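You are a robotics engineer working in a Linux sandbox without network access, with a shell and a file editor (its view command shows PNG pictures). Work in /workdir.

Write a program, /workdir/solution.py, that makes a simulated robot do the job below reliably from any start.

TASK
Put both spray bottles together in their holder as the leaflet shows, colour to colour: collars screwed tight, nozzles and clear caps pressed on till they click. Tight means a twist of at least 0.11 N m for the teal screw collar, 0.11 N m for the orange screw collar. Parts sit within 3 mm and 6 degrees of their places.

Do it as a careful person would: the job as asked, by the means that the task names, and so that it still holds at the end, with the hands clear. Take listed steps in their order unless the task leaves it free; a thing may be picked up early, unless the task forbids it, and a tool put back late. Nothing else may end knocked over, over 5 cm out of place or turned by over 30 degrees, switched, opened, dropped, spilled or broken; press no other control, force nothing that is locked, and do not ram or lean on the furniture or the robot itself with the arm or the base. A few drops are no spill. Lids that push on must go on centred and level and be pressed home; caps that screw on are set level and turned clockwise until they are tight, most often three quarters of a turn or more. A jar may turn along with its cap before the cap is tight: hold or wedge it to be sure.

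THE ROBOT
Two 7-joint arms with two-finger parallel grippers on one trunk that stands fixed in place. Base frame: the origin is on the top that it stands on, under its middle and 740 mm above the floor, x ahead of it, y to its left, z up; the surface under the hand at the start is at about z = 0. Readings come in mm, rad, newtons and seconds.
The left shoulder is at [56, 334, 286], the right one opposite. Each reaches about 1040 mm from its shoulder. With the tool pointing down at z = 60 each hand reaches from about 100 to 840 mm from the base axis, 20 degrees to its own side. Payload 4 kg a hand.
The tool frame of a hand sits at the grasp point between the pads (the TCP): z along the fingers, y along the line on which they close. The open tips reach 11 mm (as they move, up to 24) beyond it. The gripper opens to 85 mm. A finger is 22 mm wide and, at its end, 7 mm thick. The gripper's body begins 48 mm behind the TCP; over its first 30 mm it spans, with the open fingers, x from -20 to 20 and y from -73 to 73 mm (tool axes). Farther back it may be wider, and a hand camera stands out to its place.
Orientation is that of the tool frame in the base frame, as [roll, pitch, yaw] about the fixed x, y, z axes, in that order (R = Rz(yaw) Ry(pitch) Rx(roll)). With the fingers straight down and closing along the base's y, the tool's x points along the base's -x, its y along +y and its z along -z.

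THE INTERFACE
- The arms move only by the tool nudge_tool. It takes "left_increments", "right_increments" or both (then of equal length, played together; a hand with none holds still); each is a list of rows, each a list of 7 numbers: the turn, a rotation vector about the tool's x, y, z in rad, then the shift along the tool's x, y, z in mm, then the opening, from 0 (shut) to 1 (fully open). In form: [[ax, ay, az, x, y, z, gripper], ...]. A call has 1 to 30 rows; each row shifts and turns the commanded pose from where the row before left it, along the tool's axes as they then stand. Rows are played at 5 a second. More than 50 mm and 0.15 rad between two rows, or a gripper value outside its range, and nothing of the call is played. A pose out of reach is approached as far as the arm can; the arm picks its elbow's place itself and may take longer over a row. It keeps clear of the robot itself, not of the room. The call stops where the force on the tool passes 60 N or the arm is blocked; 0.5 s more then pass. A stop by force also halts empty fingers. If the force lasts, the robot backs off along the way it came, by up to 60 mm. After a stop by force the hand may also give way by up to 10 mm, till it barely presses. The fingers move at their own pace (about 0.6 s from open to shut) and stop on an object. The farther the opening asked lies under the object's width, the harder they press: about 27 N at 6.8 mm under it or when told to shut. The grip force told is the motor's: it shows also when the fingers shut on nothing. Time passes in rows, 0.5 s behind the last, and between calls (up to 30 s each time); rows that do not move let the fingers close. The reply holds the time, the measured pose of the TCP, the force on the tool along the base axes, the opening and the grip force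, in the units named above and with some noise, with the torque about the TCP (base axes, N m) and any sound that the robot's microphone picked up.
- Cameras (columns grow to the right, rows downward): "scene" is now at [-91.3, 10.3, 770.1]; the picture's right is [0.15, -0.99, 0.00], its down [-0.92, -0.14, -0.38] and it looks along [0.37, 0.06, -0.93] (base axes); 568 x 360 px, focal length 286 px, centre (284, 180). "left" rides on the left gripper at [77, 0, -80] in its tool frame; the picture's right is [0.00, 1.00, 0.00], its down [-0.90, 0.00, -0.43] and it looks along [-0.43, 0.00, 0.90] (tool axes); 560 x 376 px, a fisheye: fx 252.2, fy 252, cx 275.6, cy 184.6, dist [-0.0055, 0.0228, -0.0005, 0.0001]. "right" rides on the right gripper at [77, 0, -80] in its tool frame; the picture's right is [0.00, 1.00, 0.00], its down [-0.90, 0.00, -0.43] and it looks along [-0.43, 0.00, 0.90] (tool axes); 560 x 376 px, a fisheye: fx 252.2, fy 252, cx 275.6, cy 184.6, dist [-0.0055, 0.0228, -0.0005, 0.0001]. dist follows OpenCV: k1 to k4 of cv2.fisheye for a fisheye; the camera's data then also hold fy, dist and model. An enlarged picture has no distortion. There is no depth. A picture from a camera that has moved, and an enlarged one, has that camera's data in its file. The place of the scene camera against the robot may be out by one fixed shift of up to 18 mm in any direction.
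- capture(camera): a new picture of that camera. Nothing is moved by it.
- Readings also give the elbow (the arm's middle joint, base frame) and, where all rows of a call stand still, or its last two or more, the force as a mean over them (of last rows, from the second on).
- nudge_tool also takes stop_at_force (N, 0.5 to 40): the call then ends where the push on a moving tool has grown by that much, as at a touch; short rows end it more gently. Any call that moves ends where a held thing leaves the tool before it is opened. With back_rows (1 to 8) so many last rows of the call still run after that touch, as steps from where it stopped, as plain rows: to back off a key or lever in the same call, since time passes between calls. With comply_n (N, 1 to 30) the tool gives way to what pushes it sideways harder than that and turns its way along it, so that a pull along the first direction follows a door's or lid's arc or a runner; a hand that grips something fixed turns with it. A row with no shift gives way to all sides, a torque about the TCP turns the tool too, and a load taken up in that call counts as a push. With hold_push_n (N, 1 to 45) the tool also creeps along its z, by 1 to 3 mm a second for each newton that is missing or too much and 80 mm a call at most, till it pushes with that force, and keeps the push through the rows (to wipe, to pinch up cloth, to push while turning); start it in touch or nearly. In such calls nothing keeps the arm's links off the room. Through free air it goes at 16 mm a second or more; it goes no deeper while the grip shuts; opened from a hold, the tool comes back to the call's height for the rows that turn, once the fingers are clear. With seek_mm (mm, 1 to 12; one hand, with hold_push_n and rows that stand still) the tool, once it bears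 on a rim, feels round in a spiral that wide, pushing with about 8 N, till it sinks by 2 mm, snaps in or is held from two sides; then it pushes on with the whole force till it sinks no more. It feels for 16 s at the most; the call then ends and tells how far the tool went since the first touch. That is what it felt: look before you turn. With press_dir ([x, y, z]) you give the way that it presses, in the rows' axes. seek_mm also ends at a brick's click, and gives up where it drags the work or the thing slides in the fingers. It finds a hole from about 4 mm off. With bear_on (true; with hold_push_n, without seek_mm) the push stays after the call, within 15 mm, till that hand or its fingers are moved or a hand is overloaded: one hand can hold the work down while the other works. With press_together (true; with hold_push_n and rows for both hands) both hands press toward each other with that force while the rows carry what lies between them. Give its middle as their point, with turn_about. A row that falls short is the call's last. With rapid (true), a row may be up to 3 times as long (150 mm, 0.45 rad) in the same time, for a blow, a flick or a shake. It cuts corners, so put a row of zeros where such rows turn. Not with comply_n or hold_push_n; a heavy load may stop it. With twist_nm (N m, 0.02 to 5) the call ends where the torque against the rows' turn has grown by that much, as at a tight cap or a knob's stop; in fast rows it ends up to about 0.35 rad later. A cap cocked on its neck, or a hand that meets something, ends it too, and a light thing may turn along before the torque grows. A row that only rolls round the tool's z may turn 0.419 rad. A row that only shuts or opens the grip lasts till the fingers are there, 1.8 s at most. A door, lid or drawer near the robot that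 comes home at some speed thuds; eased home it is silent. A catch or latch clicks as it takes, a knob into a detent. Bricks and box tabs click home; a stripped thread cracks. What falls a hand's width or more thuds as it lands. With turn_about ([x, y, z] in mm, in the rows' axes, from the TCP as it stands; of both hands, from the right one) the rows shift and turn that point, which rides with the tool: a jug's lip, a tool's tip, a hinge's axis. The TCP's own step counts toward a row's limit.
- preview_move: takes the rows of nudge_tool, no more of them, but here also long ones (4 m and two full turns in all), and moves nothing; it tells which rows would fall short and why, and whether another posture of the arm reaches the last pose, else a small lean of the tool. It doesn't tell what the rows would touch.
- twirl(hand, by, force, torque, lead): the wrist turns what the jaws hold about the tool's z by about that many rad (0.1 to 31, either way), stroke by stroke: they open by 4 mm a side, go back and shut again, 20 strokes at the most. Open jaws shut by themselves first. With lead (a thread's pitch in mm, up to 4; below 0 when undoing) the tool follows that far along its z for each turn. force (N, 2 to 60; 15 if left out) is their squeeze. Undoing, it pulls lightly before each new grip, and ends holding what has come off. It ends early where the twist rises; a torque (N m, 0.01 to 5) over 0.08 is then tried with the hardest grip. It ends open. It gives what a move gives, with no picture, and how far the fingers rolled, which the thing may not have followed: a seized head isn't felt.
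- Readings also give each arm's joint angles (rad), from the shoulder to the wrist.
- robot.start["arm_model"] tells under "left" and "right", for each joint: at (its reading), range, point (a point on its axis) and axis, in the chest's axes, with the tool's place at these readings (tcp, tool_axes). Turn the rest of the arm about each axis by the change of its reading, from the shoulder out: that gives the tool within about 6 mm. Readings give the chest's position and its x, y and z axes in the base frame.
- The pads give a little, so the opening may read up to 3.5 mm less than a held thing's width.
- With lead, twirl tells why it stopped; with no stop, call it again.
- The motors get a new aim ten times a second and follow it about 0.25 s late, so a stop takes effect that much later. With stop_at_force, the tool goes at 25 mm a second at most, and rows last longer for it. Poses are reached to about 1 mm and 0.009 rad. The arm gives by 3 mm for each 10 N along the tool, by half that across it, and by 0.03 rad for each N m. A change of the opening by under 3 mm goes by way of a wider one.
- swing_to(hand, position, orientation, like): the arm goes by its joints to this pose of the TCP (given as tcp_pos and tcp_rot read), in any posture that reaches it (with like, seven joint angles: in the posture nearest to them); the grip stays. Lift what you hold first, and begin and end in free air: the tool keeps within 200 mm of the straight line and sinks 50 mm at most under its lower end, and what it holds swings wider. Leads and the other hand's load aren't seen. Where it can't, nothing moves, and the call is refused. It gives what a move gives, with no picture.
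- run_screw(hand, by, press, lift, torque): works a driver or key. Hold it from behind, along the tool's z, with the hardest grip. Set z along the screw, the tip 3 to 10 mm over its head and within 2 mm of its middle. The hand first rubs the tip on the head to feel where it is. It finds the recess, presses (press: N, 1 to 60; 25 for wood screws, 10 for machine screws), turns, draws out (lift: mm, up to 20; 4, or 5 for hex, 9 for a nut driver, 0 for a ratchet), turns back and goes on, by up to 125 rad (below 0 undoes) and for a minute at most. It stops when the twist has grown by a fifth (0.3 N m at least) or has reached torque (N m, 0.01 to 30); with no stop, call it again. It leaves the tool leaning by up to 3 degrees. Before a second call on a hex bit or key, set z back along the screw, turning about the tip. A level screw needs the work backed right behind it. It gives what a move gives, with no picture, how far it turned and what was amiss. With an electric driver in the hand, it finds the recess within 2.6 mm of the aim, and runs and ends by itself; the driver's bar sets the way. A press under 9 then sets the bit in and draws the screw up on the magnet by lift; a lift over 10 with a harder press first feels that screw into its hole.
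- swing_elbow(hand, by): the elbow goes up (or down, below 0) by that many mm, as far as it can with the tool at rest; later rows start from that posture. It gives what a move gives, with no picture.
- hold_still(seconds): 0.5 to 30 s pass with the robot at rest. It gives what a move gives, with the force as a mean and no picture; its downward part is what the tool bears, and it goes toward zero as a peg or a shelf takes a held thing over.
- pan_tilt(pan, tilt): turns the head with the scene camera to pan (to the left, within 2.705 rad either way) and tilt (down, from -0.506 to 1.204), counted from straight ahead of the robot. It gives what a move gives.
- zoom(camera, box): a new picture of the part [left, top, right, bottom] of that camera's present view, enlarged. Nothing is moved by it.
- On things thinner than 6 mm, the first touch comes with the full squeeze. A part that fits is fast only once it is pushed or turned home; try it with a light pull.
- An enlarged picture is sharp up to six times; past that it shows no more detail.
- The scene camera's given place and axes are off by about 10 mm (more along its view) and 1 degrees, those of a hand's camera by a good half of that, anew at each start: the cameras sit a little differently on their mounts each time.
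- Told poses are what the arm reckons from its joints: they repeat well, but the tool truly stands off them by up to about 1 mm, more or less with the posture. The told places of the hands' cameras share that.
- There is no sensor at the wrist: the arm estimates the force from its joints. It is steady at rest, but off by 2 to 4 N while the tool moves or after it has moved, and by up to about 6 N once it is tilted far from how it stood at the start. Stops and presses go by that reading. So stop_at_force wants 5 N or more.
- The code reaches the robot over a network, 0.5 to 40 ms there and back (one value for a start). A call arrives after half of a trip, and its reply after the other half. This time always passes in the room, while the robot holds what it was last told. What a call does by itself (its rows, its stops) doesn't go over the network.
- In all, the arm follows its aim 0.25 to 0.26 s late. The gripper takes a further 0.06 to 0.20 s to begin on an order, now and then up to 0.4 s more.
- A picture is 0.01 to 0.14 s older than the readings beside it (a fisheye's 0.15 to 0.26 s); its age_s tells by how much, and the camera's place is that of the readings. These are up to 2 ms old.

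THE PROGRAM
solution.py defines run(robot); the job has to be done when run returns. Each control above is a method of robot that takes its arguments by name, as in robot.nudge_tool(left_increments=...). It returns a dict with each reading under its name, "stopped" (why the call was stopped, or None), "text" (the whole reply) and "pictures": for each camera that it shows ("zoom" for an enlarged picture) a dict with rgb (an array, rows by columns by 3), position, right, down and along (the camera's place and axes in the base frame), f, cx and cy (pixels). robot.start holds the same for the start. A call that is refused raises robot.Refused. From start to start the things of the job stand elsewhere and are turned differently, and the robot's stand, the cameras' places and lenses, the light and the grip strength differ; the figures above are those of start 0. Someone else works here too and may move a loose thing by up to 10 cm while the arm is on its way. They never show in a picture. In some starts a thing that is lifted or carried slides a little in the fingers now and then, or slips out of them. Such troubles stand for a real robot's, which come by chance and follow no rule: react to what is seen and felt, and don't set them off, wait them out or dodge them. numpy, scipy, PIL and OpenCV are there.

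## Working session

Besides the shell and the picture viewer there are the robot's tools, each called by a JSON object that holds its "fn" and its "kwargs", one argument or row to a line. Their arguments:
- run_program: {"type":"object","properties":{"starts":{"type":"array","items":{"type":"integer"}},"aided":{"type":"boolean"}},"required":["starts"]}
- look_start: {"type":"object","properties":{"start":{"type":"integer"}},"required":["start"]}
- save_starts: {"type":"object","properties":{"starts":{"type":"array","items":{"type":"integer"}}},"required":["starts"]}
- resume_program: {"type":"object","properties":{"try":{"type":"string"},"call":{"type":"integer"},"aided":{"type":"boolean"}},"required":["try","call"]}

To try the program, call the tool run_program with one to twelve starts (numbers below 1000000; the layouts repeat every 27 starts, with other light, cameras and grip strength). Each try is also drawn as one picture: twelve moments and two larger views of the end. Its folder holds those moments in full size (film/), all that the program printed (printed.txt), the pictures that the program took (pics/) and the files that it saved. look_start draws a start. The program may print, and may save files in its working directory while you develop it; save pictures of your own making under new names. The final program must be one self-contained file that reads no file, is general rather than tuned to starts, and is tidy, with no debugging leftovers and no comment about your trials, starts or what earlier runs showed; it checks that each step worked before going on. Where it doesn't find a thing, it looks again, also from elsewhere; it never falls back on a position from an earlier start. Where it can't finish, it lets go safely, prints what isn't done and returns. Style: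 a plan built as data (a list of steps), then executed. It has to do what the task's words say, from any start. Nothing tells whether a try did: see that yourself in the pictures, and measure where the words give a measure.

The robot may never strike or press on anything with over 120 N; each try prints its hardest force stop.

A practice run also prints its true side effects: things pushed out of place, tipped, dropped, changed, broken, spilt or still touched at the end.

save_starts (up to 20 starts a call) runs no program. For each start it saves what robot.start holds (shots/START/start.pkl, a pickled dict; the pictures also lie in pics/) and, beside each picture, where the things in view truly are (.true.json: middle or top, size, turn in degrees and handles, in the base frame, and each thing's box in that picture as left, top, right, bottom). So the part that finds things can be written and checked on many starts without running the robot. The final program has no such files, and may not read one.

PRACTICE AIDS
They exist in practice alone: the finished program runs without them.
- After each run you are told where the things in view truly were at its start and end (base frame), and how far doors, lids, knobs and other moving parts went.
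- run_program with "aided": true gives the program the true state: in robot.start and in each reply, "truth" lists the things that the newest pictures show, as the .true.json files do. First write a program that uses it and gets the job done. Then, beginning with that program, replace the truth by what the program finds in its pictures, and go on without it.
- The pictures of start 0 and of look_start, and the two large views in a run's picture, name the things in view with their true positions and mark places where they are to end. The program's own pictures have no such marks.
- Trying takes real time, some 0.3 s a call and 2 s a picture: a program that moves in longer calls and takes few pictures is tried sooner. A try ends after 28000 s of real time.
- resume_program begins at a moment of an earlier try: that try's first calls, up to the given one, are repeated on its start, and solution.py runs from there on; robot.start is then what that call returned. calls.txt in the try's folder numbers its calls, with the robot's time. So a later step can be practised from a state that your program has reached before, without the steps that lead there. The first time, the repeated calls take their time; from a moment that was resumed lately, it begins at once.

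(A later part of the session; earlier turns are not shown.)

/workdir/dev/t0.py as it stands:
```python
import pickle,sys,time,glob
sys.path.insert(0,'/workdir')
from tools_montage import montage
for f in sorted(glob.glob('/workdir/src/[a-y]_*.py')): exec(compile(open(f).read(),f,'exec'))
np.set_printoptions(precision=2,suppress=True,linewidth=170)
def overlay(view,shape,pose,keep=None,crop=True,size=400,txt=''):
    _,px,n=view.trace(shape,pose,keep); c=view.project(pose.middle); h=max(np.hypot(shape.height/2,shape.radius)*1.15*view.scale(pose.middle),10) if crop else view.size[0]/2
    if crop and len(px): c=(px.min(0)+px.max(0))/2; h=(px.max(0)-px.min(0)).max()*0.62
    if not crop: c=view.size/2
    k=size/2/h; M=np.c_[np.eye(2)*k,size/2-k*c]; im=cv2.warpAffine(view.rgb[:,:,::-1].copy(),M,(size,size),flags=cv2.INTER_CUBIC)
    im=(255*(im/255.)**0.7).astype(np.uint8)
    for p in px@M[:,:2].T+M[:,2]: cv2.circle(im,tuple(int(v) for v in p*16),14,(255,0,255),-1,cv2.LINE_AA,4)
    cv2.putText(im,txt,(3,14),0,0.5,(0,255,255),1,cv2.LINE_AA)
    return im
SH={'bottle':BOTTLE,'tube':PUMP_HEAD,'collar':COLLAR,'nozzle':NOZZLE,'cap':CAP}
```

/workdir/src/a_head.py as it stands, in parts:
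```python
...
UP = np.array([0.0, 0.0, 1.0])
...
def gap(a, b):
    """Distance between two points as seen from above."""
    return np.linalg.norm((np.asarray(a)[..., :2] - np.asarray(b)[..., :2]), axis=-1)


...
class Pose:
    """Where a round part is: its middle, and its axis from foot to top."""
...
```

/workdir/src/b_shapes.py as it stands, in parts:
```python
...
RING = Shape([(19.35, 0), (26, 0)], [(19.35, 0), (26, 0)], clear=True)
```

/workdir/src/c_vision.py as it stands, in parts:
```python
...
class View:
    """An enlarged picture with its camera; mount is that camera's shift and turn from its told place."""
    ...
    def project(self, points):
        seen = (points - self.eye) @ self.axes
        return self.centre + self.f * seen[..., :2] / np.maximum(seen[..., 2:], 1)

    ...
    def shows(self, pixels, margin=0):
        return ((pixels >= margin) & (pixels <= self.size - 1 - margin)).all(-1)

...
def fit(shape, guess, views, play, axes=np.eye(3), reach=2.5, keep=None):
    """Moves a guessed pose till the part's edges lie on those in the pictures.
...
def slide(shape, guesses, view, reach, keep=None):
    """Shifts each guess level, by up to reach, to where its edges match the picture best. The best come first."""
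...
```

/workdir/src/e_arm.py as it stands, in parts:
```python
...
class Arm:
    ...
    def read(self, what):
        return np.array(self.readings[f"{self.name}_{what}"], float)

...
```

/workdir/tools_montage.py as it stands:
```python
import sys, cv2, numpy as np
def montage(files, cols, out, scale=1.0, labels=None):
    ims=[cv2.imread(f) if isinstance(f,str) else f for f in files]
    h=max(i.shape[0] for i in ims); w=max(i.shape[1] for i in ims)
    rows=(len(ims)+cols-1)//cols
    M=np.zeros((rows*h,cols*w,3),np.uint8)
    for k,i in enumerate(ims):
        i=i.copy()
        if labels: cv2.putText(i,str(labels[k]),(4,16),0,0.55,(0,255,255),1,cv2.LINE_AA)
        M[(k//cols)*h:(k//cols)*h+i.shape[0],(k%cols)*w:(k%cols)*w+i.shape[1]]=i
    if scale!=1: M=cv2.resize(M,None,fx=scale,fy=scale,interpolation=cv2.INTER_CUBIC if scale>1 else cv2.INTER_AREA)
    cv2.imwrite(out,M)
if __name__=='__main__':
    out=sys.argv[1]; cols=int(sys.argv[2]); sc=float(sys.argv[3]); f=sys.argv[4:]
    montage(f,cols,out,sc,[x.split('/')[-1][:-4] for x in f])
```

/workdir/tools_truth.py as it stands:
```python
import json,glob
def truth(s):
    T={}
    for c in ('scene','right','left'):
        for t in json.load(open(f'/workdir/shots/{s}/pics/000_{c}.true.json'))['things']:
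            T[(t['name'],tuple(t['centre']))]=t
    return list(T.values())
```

{"fn": "run_program", "kwargs": {
  "starts": [7,11,13,14,17,25,15,2],
  "aided": true
}}

```text
start 7: the program crashed; ended at 16 s after 10 calls; force stops 0; side effects: none; picture: runs/015_start7/film.png
truly, at the start (base frame, mm): teal spray bottle middle [447.0, -10.0, 58.0], turned 166.0 degrees; pump with dip tube middle [365.0, -255.0, 68.0], turned -90.0 degrees; orange spray bottle middle [408.0, 71.0, 58.0], turned 174.0 degrees; pump with dip tube middle [365.0, 245.0, 68.0], turned -90.0 degrees; teal screw collar middle [444.0, -119.0, 20.0], turned -135.0 degrees; black spray nozzle middle [286.0, -376.0, 7.0], turned -4.0 degrees; clear dust cap middle [316.0, -132.0, 24.0], turned 44.0 degrees; orange screw collar middle [424.0, -446.0, 11.0], turned 135.0 degrees; black spray nozzle middle [415.0, 273.0, 16.0], turned -99.0 degrees; clear dust cap middle [400.0, 339.0, 24.0], turned 134.0 degrees; spray project board middle [365.0, -5.0, 51.0], turned -90.0 degrees; bottle holder middle [290.0, -5.0, 23.0], turned -90.0 degrees; spray bottle leaflet middle [667.0, 33.0, 133.0], turned -91.0 degrees; teal tea towel middle [306.0, 507.0, 9.0], its own corners [[204.0, 629.0, 1.0], [216.0, 385.0, 1.0], [396.0, 382.0, 2.0], [406.0, 627.0, 1.0]], 53% lying open; orange sock middle [579.0, 462.0, 4.0], its own corners (two of the hem, then the upper outer ends) [[438.0, 499.0, 5.0], [571.0, 397.0, 5.0], [731.0, 469.0, 6.0], [704.0, 520.0, 7.0]], the middle of its top edge [550.0, 467.0, 1.0], 100% lying open
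truly, at the end (base frame, mm): teal spray bottle middle [447.0, -10.0, 58.0], turned 166.0 degrees; pump with dip tube middle [365.0, -255.0, 68.0], turned -90.0 degrees; orange spray bottle middle [408.0, 71.0, 58.0], turned 174.0 degrees; pump with dip tube middle [365.0, 245.0, 68.0], turned -90.0 degrees; teal screw collar middle [444.0, -119.0, 20.0], turned -135.0 degrees; black spray nozzle middle [286.0, -376.0, 7.0], turned -4.0 degrees; clear dust cap middle [316.0, -132.0, 24.0], turned 44.0 degrees; orange screw collar middle [424.0, -446.0, 11.0], turned 135.0 degrees; black spray nozzle middle [415.0, 273.0, 16.0], turned -99.0 degrees; clear dust cap middle [400.0, 339.0, 24.0], turned 134.0 degrees; teal tea towel middle [306.0, 507.0, 9.0], its own corners [[204.0, 629.0, 1.0], [216.0, 385.0, 1.0], [396.0, 382.0, 2.0], [406.0, 627.0, 1.0]], 53% lying open
left swing [260. 560. 400.] dt 7.3 real 5.3 err [0.1 0.  0.1] dq [-0.18  0.01 -0.17 -0.01 -0.    0.    0.01]
right swing [ 330. -350.  430.] dt 7.5 real 6.2 err [0.  0.1 0.1] dq [-0.03  0.   -0.02 -0.   -0.    0.    0.01]
Traceback (most recent call last):
  File "solution.py", line 388, in run
    data['truth0']=list(T.values()); H=np.array([t for t in T.values() if 'holder' in t['name']][0]['centre']); H[2]=37
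                                                ~~~~~~~~~~~~~~~~~~~~~~~~~~~~~~~~~~~~~~~~~~~~~~~~^^^
IndexError: list index out of range

start 11: the program crashed; ended at 16 s after 10 calls; force stops 0; side effects: none; picture: runs/015_start11/film.png
truly, at the start (base frame, mm): teal spray bottle middle [252.0, -282.0, 17.0], turned 2.0 degrees; pump with dip tube middle [365.0, -105.0, 68.0], turned -90.0 degrees; orange spray bottle middle [423.0, 341.0, 58.0], turned 76.0 degrees; pump with dip tube middle [365.0, 395.0, 68.0], turned -90.0 degrees; teal screw collar middle [428.0, 179.0, 20.0], turned -28.0 degrees; black spray nozzle middle [462.0, 87.0, 16.0], turned -10.0 degrees; clear dust cap middle [306.0, -131.0, 24.0], turned 69.0 degrees; orange screw collar middle [441.0, -28.0, 20.0], turned -103.0 degrees; black spray nozzle middle [188.0, 299.0, 7.0], turned 24.0 degrees; clear dust cap middle [197.0, 384.0, 15.0], turned -117.0 degrees; bottle holder middle [290.0, 145.0, 23.0], turned -90.0 degrees; spray project board middle [365.0, 145.0, 51.0], turned -90.0 degrees; orange sock middle [579.0, 612.0, 4.0], its own corners (two of the hem, then the upper outer ends) [[437.0, 649.0, 5.0], [571.0, 547.0, 5.0], [731.0, 619.0, 6.0], [704.0, 670.0, 7.0]], the middle of its top edge [550.0, 617.0, 1.0], 100% lying open; spray bottle leaflet middle [650.0, 100.0, 133.0], turned -94.0 degrees; orange sock middle [579.0, 700.0, 4.0], its own corners (two of the hem, then the upper outer ends) [[437.0, 737.0, 5.0], [571.0, 635.0, 5.0], [731.0, 707.0, 6.0], [704.0, 758.0, 7.0]], the middle of its top edge [550.0, 705.0, 1.0], 100% lying open; teal tea towel middle [306.0, 657.0, 9.0], its own corners [[204.0, 779.0, 1.0], [216.0, 535.0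, 1.0], [396.0, 532.0, 2.0], [406.0, 777.0, 1.0]], 53% lying open
truly, at the end (base frame, mm): teal spray bottle middle [252.0, -282.0, 17.0], turned 2.0 degrees; pump with dip tube middle [365.0, -105.0, 68.0], turned -90.0 degrees; orange spray bottle middle [423.0, 341.0, 58.0], turned 76.0 degrees; pump with dip tube middle [365.0, 395.0, 68.0], turned -90.0 degrees; teal screw collar middle [428.0, 179.0, 20.0], turned -28.0 degrees; black spray nozzle middle [462.0, 87.0, 16.0], turned -10.0 degrees; clear dust cap middle [306.0, -131.0, 24.0], turned 69.0 degrees; orange screw collar middle [441.0, -28.0, 20.0], turned -103.0 degrees; black spray nozzle middle [188.0, 299.0, 7.0], turned 24.0 degrees; clear dust cap middle [197.0, 384.0, 15.0], turned -117.0 degrees; teal tea towel middle [306.0, 657.0, 9.0], its own corners [[204.0, 779.0, 1.0], [216.0, 535.0, 1.0], [396.0, 532.0, 2.0], [406.0, 777.0, 1.0]], 53% lying open
left swing [260. 560. 400.] dt 7.9 real 6.8 err [ 0.  -0.2  0.5] dq [ 0.27 -0.01  0.27  0.01  0.    0.   -0.01]
right swing [ 330. -350.  430.] dt 7.2 real 6.3 err [-0.5  0.2  0. ] dq [ 0.04 -0.    0.04 -0.    0.    0.   -0.  ]
Traceback (most recent call last):
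  File "solution.py", line 388, in run
    data['truth0']=list(T.values()); H=np.array([t for t in T.values() if 'holder' in t['name']][0]['centre']); H[2]=37
                                                ~~~~~~~~~~~~~~~~~~~~~~~~~~~~~~~~~~~~~~~~~~~~~~~~^^^
IndexError: list index out of range

start 13: the program crashed; ended at 17 s after 10 calls; force stops 0; side effects: none; picture: runs/015_start13/film.png
truly, at the start (base frame, mm): teal spray bottle middle [161.0, -321.0, 17.0], turned -90.0 degrees; pump with dip tube middle [365.0, -305.0, 68.0], turned -90.0 degrees; orange spray bottle middle [460.0, 123.0, 58.0], turned 2.0 degrees; pump with dip tube middle [365.0, 195.0, 68.0], turned -90.0 degrees; teal screw collar middle [221.0, 99.0, 20.0], turned -71.0 degrees; black spray nozzle middle [311.0, -398.0, 16.0], turned -11.0 degrees; clear dust cap middle [350.0, -372.0, 24.0], turned 99.0 degrees; orange screw collar middle [360.0, -144.0, 20.0], turned 125.0 degrees; black spray nozzle middle [428.0, -81.0, 16.0], turned -67.0 degrees; clear dust cap middle [366.0, 235.0, 24.0], turned -19.0 degrees; spray bottle leaflet middle [653.0, -34.0, 133.0], turned -94.0 degrees; spray project board middle [365.0, -55.0, 51.0], turned -90.0 degrees; bottle holder middle [290.0, -55.0, 23.0], turned -90.0 degrees
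truly, at the end (base frame, mm): teal spray bottle middle [161.0, -321.0, 17.0], turned -90.0 degrees; pump with dip tube middle [365.0, -305.0, 68.0], turned -90.0 degrees; orange spray bottle middle [460.0, 123.0, 58.0], turned 2.0 degrees; pump with dip tube middle [365.0, 195.0, 68.0], turned -90.0 degrees; teal screw collar middle [221.0, 99.0, 20.0], turned -71.0 degrees; black spray nozzle middle [311.0, -398.0, 16.0], turned -11.0 degrees; clear dust cap middle [350.0, -372.0, 24.0], turned 99.0 degrees; orange screw collar middle [360.0, -144.0, 20.0], turned 125.0 degrees; black spray nozzle middle [428.0, -81.0, 16.0], turned -67.0 degrees; clear dust cap middle [366.0, 235.0, 24.0], turned -19.0 degrees; teal tea towel middle [307.0, 457.0, 9.0], its own corners [[204.0, 579.0, 1.0], [216.0, 335.0, 1.0], [396.0, 332.0, 2.0], [406.0, 577.0, 1.0]], 53% lying open
left swing [260. 560. 400.] dt 7.9 real 6.9 err [ 0.3 -0.5 -0.1] dq [ 0.11 -0.    0.11  0.    0.    0.    0.  ]
right swing [ 330. -350.  430.] dt 8.1 real 6.7 err [ 0.2 -0.5  0.5] dq [ 0.08  0.    0.08 -0.    0.01  0.01 -0.01]
Traceback (most recent call last):
  File "solution.py", line 388, in run
    data['truth0']=list(T.values()); H=np.array([t for t in T.values() if 'holder' in t['name']][0]['centre']); H[2]=37
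                                                ~~~~~~~~~~~~~~~~~~~~~~~~~~~~~~~~~~~~~~~~~~~~~~~~^^^
IndexError: list index out of range

start 14: the program crashed; ended at 17 s after 10 calls; force stops 0; side effects: none; picture: runs/015_start14/film.png
truly, at the start (base frame, mm): teal spray bottle middle [356.0, -206.0, 58.0], turned 83.0 degrees; pump with dip tube middle [315.0, -155.0, 68.0], turned -90.0 degrees; orange spray bottle middle [207.0, 276.0, 58.0], turned 117.0 degrees; pump with dip tube middle [315.0, 345.0, 68.0], turned -90.0 degrees; teal screw collar middle [147.0, 66.0, 16.0], turned -85.0 degrees; black spray nozzle middle [358.0, -164.0, 16.0], turned 179.0 degrees; clear dust cap middle [333.0, 6.0, 24.0], turned 47.0 degrees; orange screw collar middle [249.0, -255.0, 20.0], turned 65.0 degrees; black spray nozzle middle [175.0, 207.0, 16.0], turned -172.0 degrees; clear dust cap middle [360.0, 444.0, 24.0], turned -12.0 degrees; spray bottle leaflet middle [604.0, 112.0, 133.0], turned -92.0 degrees; spray project board middle [315.0, 95.0, 51.0], turned -90.0 degrees; bottle holder middle [240.0, 95.0, 23.0], turned -90.0 degrees; orange sock middle [529.0, 562.0, 4.0], its own corners (two of the hem, then the upper outer ends) [[388.0, 599.0, 5.0], [521.0, 496.0, 5.0], [681.0, 569.0, 6.0], [654.0, 619.0, 7.0]], the middle of its top edge [501.0, 567.0, 1.0], 100% lying open
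truly, at the end (base frame, mm): teal spray bottle middle [356.0, -206.0, 58.0], turned 83.0 degrees; pump with dip tube middle [315.0, -155.0, 68.0], turned -90.0 degrees; orange spray bottle middle [207.0, 276.0, 58.0], turned 117.0 degrees; pump with dip tube middle [315.0, 345.0, 68.0], turned -90.0 degrees; teal screw collar middle [147.0, 66.0, 16.0], turned -85.0 degrees; black spray nozzle middle [358.0, -164.0, 16.0], turned 179.0 degrees; clear dust cap middle [333.0, 6.0, 24.0], turned 47.0 degrees; orange screw collar middle [249.0, -255.0, 20.0], turned 65.0 degrees; black spray nozzle middle [175.0, 207.0, 16.0], turned -172.0 degrees; clear dust cap middle [360.0, 444.0, 24.0], turned -12.0 degrees; teal tea towel middle [257.0, 607.0, 9.0], its own corners [[155.0, 729.0, 1.0], [166.0, 485.0, 1.0], [346.0, 482.0, 2.0], [357.0, 727.0, 1.0]], 53% lying open
left swing [260. 560. 400.] dt 8.7 real 7.6 err [-0.2 -0.3  0.2] dq [ 0.03  0.    0.04 -0.    0.    0.    0.  ]
right swing [ 330. -350.  430.] dt 7.2 real 6.6 err [-0.4  0.1  0.2] dq [ 0.06 -0.01  0.06  0.    0.01 -0.   -0.  ]
Traceback (most recent call last):
  File "solution.py", line 388, in run
    data['truth0']=list(T.values()); H=np.array([t for t in T.values() if 'holder' in t['name']][0]['centre']); H[2]=37
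                                                ~~~~~~~~~~~~~~~~~~~~~~~~~~~~~~~~~~~~~~~~~~~~~~~~^^^
IndexError: list index out of range

start 17: the program crashed; ended at 16 s after 10 calls; force stops 0; side effects: none; picture: runs/015_start17/film.png
truly, at the start (base frame, mm): teal spray bottle middle [285.0, 13.0, 58.0], turned 131.0 degrees; pump with dip tube middle [365.0, -105.0, 68.0], turned -90.0 degrees; orange spray bottle middle [183.0, 207.0, 49.0], turned -141.0 degrees; pump with dip tube middle [365.0, 395.0, 68.0], turned -90.0 degrees; teal screw collar middle [308.0, 268.0, 20.0], turned -130.0 degrees; black spray nozzle middle [197.0, -53.0, 7.0], turned -151.0 degrees; clear dust cap middle [329.0, -240.0, 12.0], turned 171.0 degrees; orange screw collar middle [427.0, 47.0, 20.0], turned 153.0 degrees; black spray nozzle middle [378.0, 248.0, 16.0], turned 95.0 degrees; clear dust cap middle [260.0, 483.0, 24.0], turned -143.0 degrees; orange sock middle [579.0, 612.0, 4.0], its own corners (two of the hem, then the upper outer ends) [[438.0, 649.0, 5.0], [571.0, 546.0, 5.0], [731.0, 619.0, 6.0], [704.0, 669.0, 7.0]], the middle of its top edge [551.0, 617.0, 1.0], 100% lying open; bottle holder middle [290.0, 145.0, 23.0], turned -90.0 degrees; teal tea towel middle [307.0, 657.0, 9.0], its own corners [[205.0, 779.0, 1.0], [216.0, 535.0, 1.0], [396.0, 532.0, 2.0], [407.0, 777.0, 1.0]], 53% lying open; spray project board middle [365.0, 145.0, 51.0], turned -90.0 degrees; orange sock middle [579.0, 700.0, 4.0], its own corners (two of the hem, then the upper outer ends) [[438.0, 737.0, 5.0], [571.0, 634.0, 5.0], [731.0, 707.0, 6.0], [704.0, 757.0, 7.0]], the middle of its top edge [551.0, 705.0, 1.0], 100% lying open; spray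 bottle leaflet middle [658.0, 198.0, 133.0], turned -91.0 degrees
truly, at the end (base frame, mm): teal spray bottle middle [285.0, 13.0, 58.0], turned 131.0 degrees; pump with dip tube middle [365.0, -105.0, 68.0], turned -90.0 degrees; orange spray bottle middle [183.0, 207.0, 49.0], turned -141.0 degrees; pump with dip tube middle [365.0, 395.0, 68.0], turned -90.0 degrees; teal screw collar middle [308.0, 268.0, 20.0], turned -130.0 degrees; black spray nozzle middle [197.0, -53.0, 7.0], turned -151.0 degrees; clear dust cap middle [329.0, -240.0, 12.0], turned 171.0 degrees; orange screw collar middle [427.0, 47.0, 20.0], turned 153.0 degrees; black spray nozzle middle [378.0, 248.0, 16.0], turned 95.0 degrees; clear dust cap middle [260.0, 483.0, 24.0], turned -143.0 degrees; teal tea towel middle [307.0, 657.0, 9.0], its own corners [[205.0, 779.0, 1.0], [216.0, 535.0, 1.0], [396.0, 532.0, 2.0], [407.0, 777.0, 1.0]], 53% lying open
left swing [260. 560. 400.] dt 7.5 real 6.2 err [-0.1 -0.2 -0.1] dq [ 0.27 -0.01  0.27  0.    0.01  0.   -0.  ]
right swing [ 330. -350.  430.] dt 7.3 real 5.7 err [-0.3 -0.5 -0.1] dq [ 0.03 -0.    0.03 -0.    0.    0.    0.  ]
Traceback (most recent call last):
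  File "solution.py", line 388, in run
    data['truth0']=list(T.values()); H=np.array([t for t in T.values() if 'holder' in t['name']][0]['centre']); H[2]=37
                                                ~~~~~~~~~~~~~~~~~~~~~~~~~~~~~~~~~~~~~~~~~~~~~~~~^^^
IndexError: list index out of range

start 25: the program crashed; ended at 17 s after 10 calls; force stops 0; side effects: none; picture: runs/015_start25/film.png
truly, at the start (base frame, mm): teal spray bottle middle [283.0, -164.0, 58.0], turned -4.0 degrees; pump with dip tube middle [315.0, -205.0, 68.0], turned -90.0 degrees; orange spray bottle middle [162.0, 198.0, 58.0], turned -68.0 degrees; pump with dip tube middle [315.0, 295.0, 68.0], turned -90.0 degrees; teal screw collar middle [341.0, -87.0, 20.0], turned -127.0 degrees; black spray nozzle middle [282.0, -330.0, 7.0], turned 158.0 degrees; clear dust cap middle [360.0, -279.0, 24.0], turned -166.0 degrees; orange screw collar middle [183.0, -264.0, 20.0], turned 46.0 degrees; black spray nozzle middle [270.0, 186.0, 16.0], turned 90.0 degrees; clear dust cap middle [83.0, 213.0, 15.0], turned 53.0 degrees; spray bottle leaflet middle [606.0, 33.0, 133.0], turned -91.0 degrees; spray project board middle [315.0, 45.0, 51.0], turned -90.0 degrees; bottle holder middle [240.0, 45.0, 23.0], turned -90.0 degrees
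truly, at the end (base frame, mm): teal spray bottle middle [283.0, -164.0, 58.0], turned -4.0 degrees; pump with dip tube middle [315.0, -205.0, 68.0], turned -90.0 degrees; orange spray bottle middle [162.0, 198.0, 58.0], turned -68.0 degrees; pump with dip tube middle [315.0, 295.0, 68.0], turned -90.0 degrees; teal screw collar middle [341.0, -87.0, 20.0], turned -127.0 degrees; black spray nozzle middle [282.0, -330.0, 7.0], turned 158.0 degrees; clear dust cap middle [360.0, -279.0, 24.0], turned -166.0 degrees; orange screw collar middle [183.0, -264.0, 20.0], turned 46.0 degrees; black spray nozzle middle [270.0, 186.0, 16.0], turned 90.0 degrees; clear dust cap middle [83.0, 213.0, 15.0], turned 53.0 degrees; teal tea towel middle [256.0, 557.0, 9.0], its own corners [[154.0, 679.0, 1.0], [166.0, 435.0, 1.0], [346.0, 432.0, 2.0], [356.0, 677.0, 1.0]], 53% lying open
left swing [260. 560. 400.] dt 8.2 real 7.1 err [-0.2  0.  -0.2] dq [ 0.22 -0.01  0.22  0.01  0.01  0.    0.  ]
right swing [ 330. -350.  430.] dt 7.5 real 7.0 err [ 0.5  0.3 -0.2] dq [-0.08  0.   -0.06 -0.01 -0.01  0.    0.01]
Traceback (most recent call last):
  File "solution.py", line 388, in run
    data['truth0']=list(T.values()); H=np.array([t for t in T.values() if 'holder' in t['name']][0]['centre']); H[2]=37
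                                                ~~~~~~~~~~~~~~~~~~~~~~~~~~~~~~~~~~~~~~~~~~~~~~~~^^^
IndexError: list index out of range

start 15: the program crashed; ended at 16 s after 10 calls; force stops 0; side effects: none; picture: runs/015_start15/film.png
truly, at the start (base frame, mm): teal spray bottle middle [175.0, -11.0, 58.0], turned 1.0 degrees; pump with dip tube middle [315.0, -255.0, 68.0], turned -90.0 degrees; orange spray bottle middle [349.0, 170.0, 58.0], turned -131.0 degrees; pump with dip tube middle [315.0, 245.0, 68.0], turned -90.0 degrees; teal screw collar middle [307.0, -69.0, 20.0], turned -125.0 degrees; black spray nozzle middle [276.0, -337.0, 16.0], turned -53.0 degrees; clear dust cap middle [206.0, -360.0, 24.0], turned 124.0 degrees; orange screw collar middle [311.0, -197.0, 20.0], turned 37.0 degrees; black spray nozzle middle [130.0, -48.0, 7.0], turned 114.0 degrees; clear dust cap middle [346.0, 317.0, 24.0], turned 82.0 degrees; spray bottle leaflet middle [588.0, -47.0, 133.0], turned -90.0 degrees; spray project board middle [315.0, -5.0, 51.0], turned -90.0 degrees; bottle holder middle [240.0, -5.0, 23.0], turned -90.0 degrees
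truly, at the end (base frame, mm): teal spray bottle middle [175.0, -11.0, 58.0], turned 1.0 degrees; pump with dip tube middle [315.0, -255.0, 68.0], turned -90.0 degrees; orange spray bottle middle [349.0, 170.0, 58.0], turned -131.0 degrees; pump with dip tube middle [315.0, 245.0, 68.0], turned -90.0 degrees; teal screw collar middle [307.0, -69.0, 20.0], turned -125.0 degrees; black spray nozzle middle [276.0, -337.0, 16.0], turned -53.0 degrees; clear dust cap middle [206.0, -360.0, 24.0], turned 124.0 degrees; orange screw collar middle [311.0, -197.0, 20.0], turned 37.0 degrees; black spray nozzle middle [130.0, -48.0, 7.0], turned 114.0 degrees; clear dust cap middle [346.0, 317.0, 24.0], turned 82.0 degrees; teal tea towel middle [256.0, 507.0, 9.0], its own corners [[154.0, 629.0, 1.0], [166.0, 385.0, 1.0], [346.0, 382.0, 2.0], [356.0, 627.0, 1.0]], 53% lying open
left swing [260. 560. 400.] dt 7.4 real 6.3 err [ 0.5  0.1 -0.4] dq [ 0.13 -0.    0.13  0.    0.01  0.   -0.  ]
right swing [ 330. -350.  430.] dt 7.8 real 7.3 err [ 0.1  0.  -0.2] dq [ 0.02 -0.    0.02  0.    0.   -0.   -0.  ]
Traceback (most recent call last):
  File "solution.py", line 388, in run
    data['truth0']=list(T.values()); H=np.array([t for t in T.values() if 'holder' in t['name']][0]['centre']); H[2]=37
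                                                ~~~~~~~~~~~~~~~~~~~~~~~~~~~~~~~~~~~~~~~~~~~~~~~~^^^
IndexError: list index out of range

start 2: the program crashed; ended at 16 s after 10 calls; force stops 0; side effects: none; picture: runs/015_start2/film.png
truly, at the start (base frame, mm): teal spray bottle middle [419.0, -86.0, 58.0], turned -172.0 degrees; pump with dip tube middle [365.0, -155.0, 68.0], turned -90.0 degrees; orange spray bottle middle [420.0, 426.0, 58.0], turned 83.0 degrees; pump with dip tube middle [365.0, 345.0, 68.0], turned -90.0 degrees; teal screw collar middle [160.0, 330.0, 11.0], turned 179.0 degrees; black spray nozzle middle [425.0, -138.0, 16.0], turned -121.0 degrees; clear dust cap middle [444.0, -186.0, 24.0], turned -8.0 degrees; orange screw collar middle [270.0, -116.0, 20.0], turned 150.0 degrees; black spray nozzle middle [134.0, 241.0, 7.0], turned -26.0 degrees; clear dust cap middle [224.0, 122.0, 24.0], turned -10.0 degrees; bottle holder middle [290.0, 95.0, 23.0], turned -90.0 degrees; spray project board middle [365.0, 95.0, 51.0], turned -90.0 degrees; orange sock middle [579.0, 562.0, 4.0], its own corners (two of the hem, then the upper outer ends) [[437.0, 599.0, 5.0], [571.0, 497.0, 5.0], [731.0, 569.0, 6.0], [704.0, 620.0, 7.0]], the middle of its top edge [550.0, 567.0, 1.0], 100% lying open; orange sock middle [579.0, 650.0, 4.0], its own corners (two of the hem, then the upper outer ends) [[437.0, 687.0, 5.0], [571.0, 585.0, 5.0], [731.0, 657.0, 6.0], [704.0, 708.0, 7.0]], the middle of its top edge [550.0, 655.0, 1.0], 100% lying open; teal tea towel middle [306.0, 607.0, 9.0], its own corners [[204.0, 729.0, 1.0], [216.0, 485.0, 1.0], [396.0, 482.0, 2.0], [406.0, 727.0, 1.0]], 53% lying open; spray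 bottle leaflet middle [657.0, 172.0, 133.0], turned -94.0 degrees
truly, at the end (base frame, mm): teal spray bottle middle [419.0, -86.0, 58.0], turned -172.0 degrees; pump with dip tube middle [365.0, -155.0, 68.0], turned -90.0 degrees; orange spray bottle middle [420.0, 426.0, 58.0], turned 83.0 degrees; pump with dip tube middle [365.0, 345.0, 68.0], turned -90.0 degrees; teal screw collar middle [160.0, 330.0, 11.0], turned 179.0 degrees; black spray nozzle middle [425.0, -138.0, 16.0], turned -121.0 degrees; clear dust cap middle [444.0, -186.0, 24.0], turned -8.0 degrees; orange screw collar middle [270.0, -116.0, 20.0], turned 150.0 degrees; black spray nozzle middle [134.0, 241.0, 7.0], turned -26.0 degrees; clear dust cap middle [224.0, 122.0, 24.0], turned -10.0 degrees; teal tea towel middle [306.0, 607.0, 9.0], its own corners [[204.0, 729.0, 1.0], [216.0, 485.0, 1.0], [396.0, 482.0, 2.0], [406.0, 727.0, 1.0]], 53% lying open
left swing [260. 560. 400.] dt 7.7 real 5.4 err [ 0.2  0.1 -0.3] dq [ 0.2  -0.01  0.19  0.    0.01 -0.    0.  ]
right swing [ 330. -350.  430.] dt 7.3 real 6.3 err [0. 0. 0.] dq [ 0.01 -0.    0.01 -0.    0.    0.    0.  ]
Traceback (most recent call last):
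  File "solution.py", line 388, in run
    data['truth0']=list(T.values()); H=np.array([t for t in T.values() if 'holder' in t['name']][0]['centre']); H[2]=37
                                                ~~~~~~~~~~~~~~~~~~~~~~~~~~~~~~~~~~~~~~~~~~~~~~~~^^^
IndexError: list index out of range
```

{"fn": "run_program", "kwargs": {
  "starts": [7,13,17,25,15],
  "aided": true
}}

```text
start 7: the program ran to its end; ended at 128 s after 109 calls; force stops 0; side effects: none; picture: runs/016_start7/film.png
truly, at the start (base frame, mm): teal spray bottle middle [447.0, -10.0, 58.0], turned 166.0 degrees; pump with dip tube middle [365.0, -255.0, 68.0], turned -90.0 degrees; orange spray bottle middle [408.0, 71.0, 58.0], turned 174.0 degrees; pump with dip tube middle [365.0, 245.0, 68.0], turned -90.0 degrees; teal screw collar middle [444.0, -119.0, 20.0], turned -135.0 degrees; black spray nozzle middle [286.0, -376.0, 7.0], turned -4.0 degrees; clear dust cap middle [316.0, -132.0, 24.0], turned 44.0 degrees; orange screw collar middle [424.0, -446.0, 11.0], turned 135.0 degrees; black spray nozzle middle [415.0, 273.0, 16.0], turned -99.0 degrees; clear dust cap middle [400.0, 339.0, 24.0], turned 134.0 degrees; spray project board middle [365.0, -5.0, 51.0], turned -90.0 degrees; bottle holder middle [290.0, -5.0, 23.0], turned -90.0 degrees; spray bottle leaflet middle [667.0, 33.0, 133.0], turned -91.0 degrees; teal tea towel middle [306.0, 507.0, 9.0], its own corners [[204.0, 629.0, 1.0], [216.0, 385.0, 1.0], [396.0, 382.0, 2.0], [406.0, 627.0, 1.0]], 53% lying open; orange sock middle [579.0, 462.0, 4.0], its own corners (two of the hem, then the upper outer ends) [[438.0, 499.0, 5.0], [571.0, 397.0, 5.0], [731.0, 469.0, 6.0], [704.0, 520.0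, 7.0]], the middle of its top edge [550.0, 467.0, 1.0], 100% lying open
truly, at the end (base frame, mm): teal spray bottle middle [447.0, -10.0, 58.0], turned 166.0 degrees; pump with dip tube middle [365.0, -255.0, 68.0], turned -90.0 degrees; orange spray bottle middle [408.0, 71.0, 58.0], turned 174.0 degrees; pump with dip tube middle [365.0, 245.0, 68.0], turned -90.0 degrees; teal screw collar middle [444.0, -119.0, 20.0], turned -135.0 degrees; black spray nozzle middle [286.0, -376.0, 7.0], turned -4.0 degrees; clear dust cap middle [316.0, -132.0, 24.0], turned 44.0 degrees; orange screw collar middle [424.0, -446.0, 11.0], turned 135.0 degrees; black spray nozzle middle [415.0, 273.0, 16.0], turned -99.0 degrees; clear dust cap middle [400.0, 339.0, 24.0], turned 134.0 degrees; teal tea towel middle [306.0, 507.0, 9.0], its own corners [[204.0, 629.0, 1.0], [216.0, 385.0, 1.0], [396.0, 382.0, 2.0], [406.0, 627.0, 1.0]], 53% lying open

start 13: the program ran to its end; ended at 128 s after 109 calls; force stops 0; side effects: none; picture: runs/016_start13/film.png
truly, at the start (base frame, mm): teal spray bottle middle [161.0, -321.0, 17.0], turned -90.0 degrees; pump with dip tube middle [365.0, -305.0, 68.0], turned -90.0 degrees; orange spray bottle middle [460.0, 123.0, 58.0], turned 2.0 degrees; pump with dip tube middle [365.0, 195.0, 68.0], turned -90.0 degrees; teal screw collar middle [221.0, 99.0, 20.0], turned -71.0 degrees; black spray nozzle middle [311.0, -398.0, 16.0], turned -11.0 degrees; clear dust cap middle [350.0, -372.0, 24.0], turned 99.0 degrees; orange screw collar middle [360.0, -144.0, 20.0], turned 125.0 degrees; black spray nozzle middle [428.0, -81.0, 16.0], turned -67.0 degrees; clear dust cap middle [366.0, 235.0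, 24.0], turned -19.0 degrees; spray bottle leaflet middle [653.0, -34.0, 133.0], turned -94.0 degrees; spray project board middle [365.0, -55.0, 51.0], turned -90.0 degrees; bottle holder middle [290.0, -55.0, 23.0], turned -90.0 degrees
truly, at the end (base frame, mm): teal spray bottle middle [161.0, -321.0, 17.0], turned -90.0 degrees; pump with dip tube middle [365.0, -305.0, 68.0], turned -90.0 degrees; orange spray bottle middle [460.0, 123.0, 58.0], turned 2.0 degrees; pump with dip tube middle [365.0, 195.0, 68.0], turned -90.0 degrees; teal screw collar middle [221.0, 99.0, 20.0], turned -71.0 degrees; black spray nozzle middle [311.0, -398.0, 16.0], turned -11.0 degrees; clear dust cap middle [350.0, -372.0, 24.0], turned 99.0 degrees; orange screw collar middle [360.0, -144.0, 20.0], turned 125.0 degrees; black spray nozzle middle [428.0, -81.0, 16.0], turned -67.0 degrees; clear dust cap middle [366.0, 235.0, 24.0], turned -19.0 degrees; teal tea towel middle [307.0, 457.0, 9.0], its own corners [[204.0, 579.0, 1.0], [216.0, 335.0, 1.0], [396.0, 332.0, 2.0], [406.0, 577.0, 1.0]], 53% lying open

start 17: the program ran to its end; ended at 130 s after 109 calls; force stops 0; side effects: none; picture: runs/016_start17/film.png
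truly, at the start (base frame, mm): teal spray bottle middle [285.0, 13.0, 58.0], turned 131.0 degrees; pump with dip tube middle [365.0, -105.0, 68.0], turned -90.0 degrees; orange spray bottle middle [183.0, 207.0, 49.0], turned -141.0 degrees; pump with dip tube middle [365.0, 395.0, 68.0], turned -90.0 degrees; teal screw collar middle [308.0, 268.0, 20.0], turned -130.0 degrees; black spray nozzle middle [197.0, -53.0, 7.0], turned -151.0 degrees; clear dust cap middle [329.0, -240.0, 12.0], turned 171.0 degrees; orange screw collar middle [427.0, 47.0, 20.0], turned 153.0 degrees; black spray nozzle middle [378.0, 248.0, 16.0], turned 95.0 degrees; clear dust cap middle [260.0, 483.0, 24.0], turned -143.0 degrees; orange sock middle [579.0, 612.0, 4.0], its own corners (two of the hem, then the upper outer ends) [[438.0, 649.0, 5.0], [571.0, 546.0, 5.0], [731.0, 619.0, 6.0], [704.0, 669.0, 7.0]], the middle of its top edge [551.0, 617.0, 1.0], 100% lying open; bottle holder middle [290.0, 145.0, 23.0], turned -90.0 degrees; teal tea towel middle [307.0, 657.0, 9.0], its own corners [[205.0, 779.0, 1.0], [216.0, 535.0, 1.0], [396.0, 532.0, 2.0], [407.0, 777.0, 1.0]], 53% lying open; spray project board middle [365.0, 145.0, 51.0], turned -90.0 degrees; orange sock middle [579.0, 700.0, 4.0], its own corners (two of the hem, then the upper outer ends) [[438.0, 737.0, 5.0], [571.0, 634.0, 5.0], [731.0, 707.0, 6.0], [704.0, 757.0, 7.0]], the middle of its top edge [551.0, 705.0, 1.0], 100% lying open; spray bottle leaflet middle [658.0, 198.0, 133.0], turned -91.0 degrees
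truly, at the end (base frame, mm): teal spray bottle middle [285.0, 13.0, 58.0], turned 131.0 degrees; pump with dip tube middle [365.0, -105.0, 68.0], turned -90.0 degrees; orange spray bottle middle [183.0, 207.0, 49.0], turned -141.0 degrees; pump with dip tube middle [365.0, 395.0, 68.0], turned -90.0 degrees; teal screw collar middle [308.0, 268.0, 20.0], turned -130.0 degrees; black spray nozzle middle [197.0, -53.0, 7.0], turned -151.0 degrees; clear dust cap middle [329.0, -240.0, 12.0], turned 171.0 degrees; orange screw collar middle [427.0, 47.0, 20.0], turned 153.0 degrees; black spray nozzle middle [378.0, 248.0, 16.0], turned 95.0 degrees; clear dust cap middle [260.0, 483.0, 24.0], turned -143.0 degrees; teal tea towel middle [307.0, 657.0, 9.0], its own corners [[205.0, 779.0, 1.0], [216.0, 535.0, 1.0], [396.0, 532.0, 2.0], [407.0, 777.0, 1.0]], 53% lying open

start 25: the program ran to its end; ended at 135 s after 109 calls; force stops 0; side effects: none; picture: runs/016_start25/film.png
truly, at the start (base frame, mm): teal spray bottle middle [283.0, -164.0, 58.0], turned -4.0 degrees; pump with dip tube middle [315.0, -205.0, 68.0], turned -90.0 degrees; orange spray bottle middle [162.0, 198.0, 58.0], turned -68.0 degrees; pump with dip tube middle [315.0, 295.0, 68.0], turned -90.0 degrees; teal screw collar middle [341.0, -87.0, 20.0], turned -127.0 degrees; black spray nozzle middle [282.0, -330.0, 7.0], turned 158.0 degrees; clear dust cap middle [360.0, -279.0, 24.0], turned -166.0 degrees; orange screw collar middle [183.0, -264.0, 20.0], turned 46.0 degrees; black spray nozzle middle [270.0, 186.0, 16.0], turned 90.0 degrees; clear dust cap middle [83.0, 213.0, 15.0], turned 53.0 degrees; spray bottle leaflet middle [606.0, 33.0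, 133.0], turned -91.0 degrees; spray project board middle [315.0, 45.0, 51.0], turned -90.0 degrees; bottle holder middle [240.0, 45.0, 23.0], turned -90.0 degrees
truly, at the end (base frame, mm): teal spray bottle middle [283.0, -164.0, 58.0], turned -4.0 degrees; pump with dip tube middle [315.0, -205.0, 68.0], turned -90.0 degrees; orange spray bottle middle [162.0, 198.0, 58.0], turned -68.0 degrees; pump with dip tube middle [315.0, 295.0, 68.0], turned -90.0 degrees; teal screw collar middle [341.0, -87.0, 20.0], turned -127.0 degrees; black spray nozzle middle [282.0, -330.0, 7.0], turned 158.0 degrees; clear dust cap middle [360.0, -279.0, 24.0], turned -166.0 degrees; orange screw collar middle [183.0, -264.0, 20.0], turned 46.0 degrees; black spray nozzle middle [270.0, 186.0, 16.0], turned 90.0 degrees; clear dust cap middle [83.0, 213.0, 15.0], turned 53.0 degrees; teal tea towel middle [256.0, 557.0, 9.0], its own corners [[154.0, 679.0, 1.0], [166.0, 435.0, 1.0], [346.0, 432.0, 2.0], [356.0, 677.0, 1.0]], 53% lying open

start 15: the program ran to its end; ended at 130 s after 109 calls; force stops 0; side effects: none; picture: runs/016_start15/film.png
truly, at the start (base frame, mm): teal spray bottle middle [175.0, -11.0, 58.0], turned 1.0 degrees; pump with dip tube middle [315.0, -255.0, 68.0], turned -90.0 degrees; orange spray bottle middle [349.0, 170.0, 58.0], turned -131.0 degrees; pump with dip tube middle [315.0, 245.0, 68.0], turned -90.0 degrees; teal screw collar middle [307.0, -69.0, 20.0], turned -125.0 degrees; black spray nozzle middle [276.0, -337.0, 16.0], turned -53.0 degrees; clear dust cap middle [206.0, -360.0, 24.0], turned 124.0 degrees; orange screw collar middle [311.0, -197.0, 20.0], turned 37.0 degrees; black spray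 nozzle middle [130.0, -48.0, 7.0], turned 114.0 degrees; clear dust cap middle [346.0, 317.0, 24.0], turned 82.0 degrees; spray bottle leaflet middle [588.0, -47.0, 133.0], turned -90.0 degrees; spray project board middle [315.0, -5.0, 51.0], turned -90.0 degrees; bottle holder middle [240.0, -5.0, 23.0], turned -90.0 degrees
truly, at the end (base frame, mm): teal spray bottle middle [175.0, -11.0, 58.0], turned 1.0 degrees; pump with dip tube middle [315.0, -255.0, 68.0], turned -90.0 degrees; orange spray bottle middle [349.0, 170.0, 58.0], turned -131.0 degrees; pump with dip tube middle [315.0, 245.0, 68.0], turned -90.0 degrees; teal screw collar middle [307.0, -69.0, 20.0], turned -125.0 degrees; black spray nozzle middle [276.0, -337.0, 16.0], turned -53.0 degrees; clear dust cap middle [206.0, -360.0, 24.0], turned 124.0 degrees; orange screw collar middle [311.0, -197.0, 20.0], turned 37.0 degrees; black spray nozzle middle [130.0, -48.0, 7.0], turned 114.0 degrees; clear dust cap middle [346.0, 317.0, 24.0], turned 82.0 degrees; teal tea towel middle [256.0, 507.0, 9.0], its own corners [[154.0, 629.0, 1.0], [166.0, 385.0, 1.0], [346.0, 382.0, 2.0], [356.0, 627.0, 1.0]], 53% lying open
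```

```bash
cd /workdir; cut -c1-150 runs/016_start25/log.txt | head -13; cat > dev/t3.py <<'EOF'
exec(open('dev/t0.py').read())
for st in (7,25):
    d=pickle.load(open(f'runs/016_start{st}/data.pkl','rb')); H=np.array([t for t in d['truth0'] if 'holder' in t['name']][0]['centre']); H[2]=37
    for h,i,k,t,e,p in d['settle']:
        if h!='left' or i in (2,4): continue
        v=View(p); g=slide(RING,[Pose(H+[0,45,0],UP)],v,15)[0]; q=fit(RING,g,[v],[3,3,.01,.001,.001,.001])
        print(st,i,k,t,'age',p['age_s'],'tcp err',e,'ring',(q.middle-H-[0,45,0])[:2],'%.2f'%q.score)
EOF
python dev/t3.py
```

```text
left swing [260. 560. 400.] dt 8.2 real 7.0 err [-0.2  0.  -0.2] dq [ 0.22 -0.01  0.22  0.01  0.01  0.    0.  ]
right swing [ 330. -350.  430.] dt 7.5 real 6.7 err [ 0.5  0.3 -0.2] dq [-0.08  0.   -0.06 -0.01 -0.01  0.    0.01]
left swing [240.  45. 320.] dt 6.3 real 4.0 err [-0.1 -0.1  0.2] dq [-0.02  0.   -0.02 -0.    0.    0.01  0.  ]
left swing [270. 186. 200.] dt 4.9 real 4.5 err [ 0.4 -0.3 -0.4] dq [ 0.1  -0.    0.11  0.   -0.    0.    0.  ]
left swing [200.63 148.   200.  ] dt 3.2 real 2.8 err [-0.33 -0.6  -0.2 ] dq [-0.04  0.   -0.04 -0.    0.    0.   -0.  ]
left swing [104.36 104.32 200.  ] dt 3.3 real 2.5 err [-0.06 -0.02 -0.2 ] dq [-0.  0. -0. -0.  0.  0.  0.]
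left swing [260. 560. 400.] dt 6.5 real 6.3 err [0.  0.2 0.3] dq [ 0.2  -0.    0.19 -0.    0.01  0.01 -0.  ]
right swing [240.  45. 320.] dt 3.8 real 4.6 err [-0.2 -0.1 -0.7] dq [-0.03  0.   -0.04  0.    0.01 -0.   -0.01]
right swing [ 290. -330.  200.] dt 4.8 real 5.1 err [0.1 0.3 0. ] dq [-0.12  0.   -0.1  -0.   -0.01  0.    0.02]
right swing [ 360. -279.  200.] dt 3.2 real 3.1 err [ 0.2 -0.4 -0.2] dq [-0.02  0.   -0.02 -0.    0.01  0.   -0.  ]
right swing [ 262.67 -221.25  200.  ] dt 3.1 real 3.0 err [0.23 0.05 0.3 ] dq [-0.28  0.   -0.27 -0.01 -0.01  0.    0.02]
right swing [ 283. -164.  200.] dt 3.2 real 3.2 err [-0.1  0.1  0. ] dq [-0.11  0.01 -0.12 -0.01  0.01  0.   -0.  ]
right swing [341. -87. 200.] dt 3.3 real 4.0 err [ 0.  -0.4  0.1] dq [-0.05  0.   -0.05 -0.01  0.02  0.01 -0.01]
7 0 0 21.7 age 0.223 tcp err [-0.3  0.  -0.2] ring [ 0.01 -2.74] 0.88
7 0 1 22.6 age 0.217 tcp err [-0.1  0.1 -0.1] ring [-0.24 -1.99] 0.90
7 0 2 23.5 age 0.22 tcp err [-0.1  0.1 -0.1] ring [-0.25 -1.97] 0.90
7 1 0 25.2 age 0.238 tcp err [-0.2  0.2 -0.8] ring [ 0.79 -4.03] 0.73
7 1 1 26.2 age 0.208 tcp err [-0.5  0.5 -0.3] ring [ 0.18 -3.85] 0.82
7 1 2 27.1 age 0.235 tcp err [-0.5  0.5 -0.4] ring [ 0.14 -3.81] 0.83
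7 3 0 33.6 age 0.219 tcp err [-0.7 -0.3 -0.8] ring [-0.81 -1.64] 0.87
7 3 1 34.6 age 0.212 tcp err [-0.2 -0.2 -0.6] ring [-0.9 -2.6] 0.87
7 3 2 35.5 age 0.239 tcp err [-0.2 -0.2 -0.6] ring [-0.95 -2.6 ] 0.87
25 0 0 22.0 age 0.177 tcp err [-0.1 -0.1  0.2] ring [ 0.43 -7.61] 0.90
25 0 1 23.0 age 0.18 tcp err [ 0.  -0.1  0. ] ring [ 0.87 -7.71] 0.88
25 0 2 23.9 age 0.206 tcp err [ 0.  -0.1 -0.1] ring [ 0.86 -7.68] 0.89
25 1 0 26.2 age 0.193 tcp err [-0.6  0.1 -0.1] ring [ 0.12 -6.97] 0.78
25 1 1 28.0 age 0.179 tcp err [ 0.4  0.2 -0.3] ring [ 0.57 -6.89] 0.80
25 1 2 28.9 age 0.182 tcp err [ 0.3  0.1 -0.3] ring [ 0.55 -6.95] 0.78
25 3 0 35.4 age 0.204 tcp err [-0.5 -0.6 -0.6] ring [-1.35 -5.88] 0.84
25 3 1 36.4 age 0.207 tcp err [-0.1 -0.4 -0.6] ring [-0.7  -5.57] 0.87
25 3 2 37.4 age 0.177 tcp err [-0.1 -0.4 -0.6] ring [-0.66 -5.59] 0.87
```

```bash
cd /workdir; cat > dev/t4.py <<'EOF'
exec(open('dev/t0.py').read())
import json
# board / table colour for scene camera in all saved starts
from tools_truth import truth
rows=[]
for st in range(30):
    s=pickle.load(open(f'shots/{st}/start.pkl','rb')); v=View(s['pictures']['scene']); T=truth(st); H=[t for t in T if 'holder' in t['name']][0]['centre']
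    def col(P): 
        px=np.round(v.project(np.array(P,float))).astype(int); px=px[v.shows(px)]; return np.median(v.rgb[px[:,1],px[:,0]],0)
    b=col([[H[0]+x,H[1]+y,9] for x in range(60,210,10) for y in range(-200,200,20)]); t=col([[x,y,0] for x in range(20,130,10) for y in (-200,-150,-100,100,150,200)])
    rows.append(np.r_[b,b/b[0],t,t/b])
rows=np.array(rows); print('board rgb, ratio, table, table/board'); print(rows.min(0)); print(np.median(rows,0)); print(rows.max(0))
ims=[]
for st in (7,13,17,25,15):
    d=pickle.load(open(f'runs/016_start{st}/data.pkl','rb'))
    ims+=[p[1][2]['rgb'][:,:,::-1].copy() for p in d['parts'] if p[0]['tilt'] or gap(p[0]['centre'],[60,330*np.sign(p[0]['centre'][1])])<190][:3]
montage(ims,4,'tmp/a.png',0.7)
EOF
python dev/t4.py
```

```text
board rgb, ratio, table, table/board
[95.   76.   48.    1.    0.8   0.51 73.   72.   65.    0.7   0.86  1.19]
[119.5  104.25  75.     1.     0.87   0.62  90.5   97.5   97.     0.77   0.94   1.29]
[156.   138.5   99.     1.     0.92   0.69 117.   125.   125.     0.82   1.     1.4 ]
```

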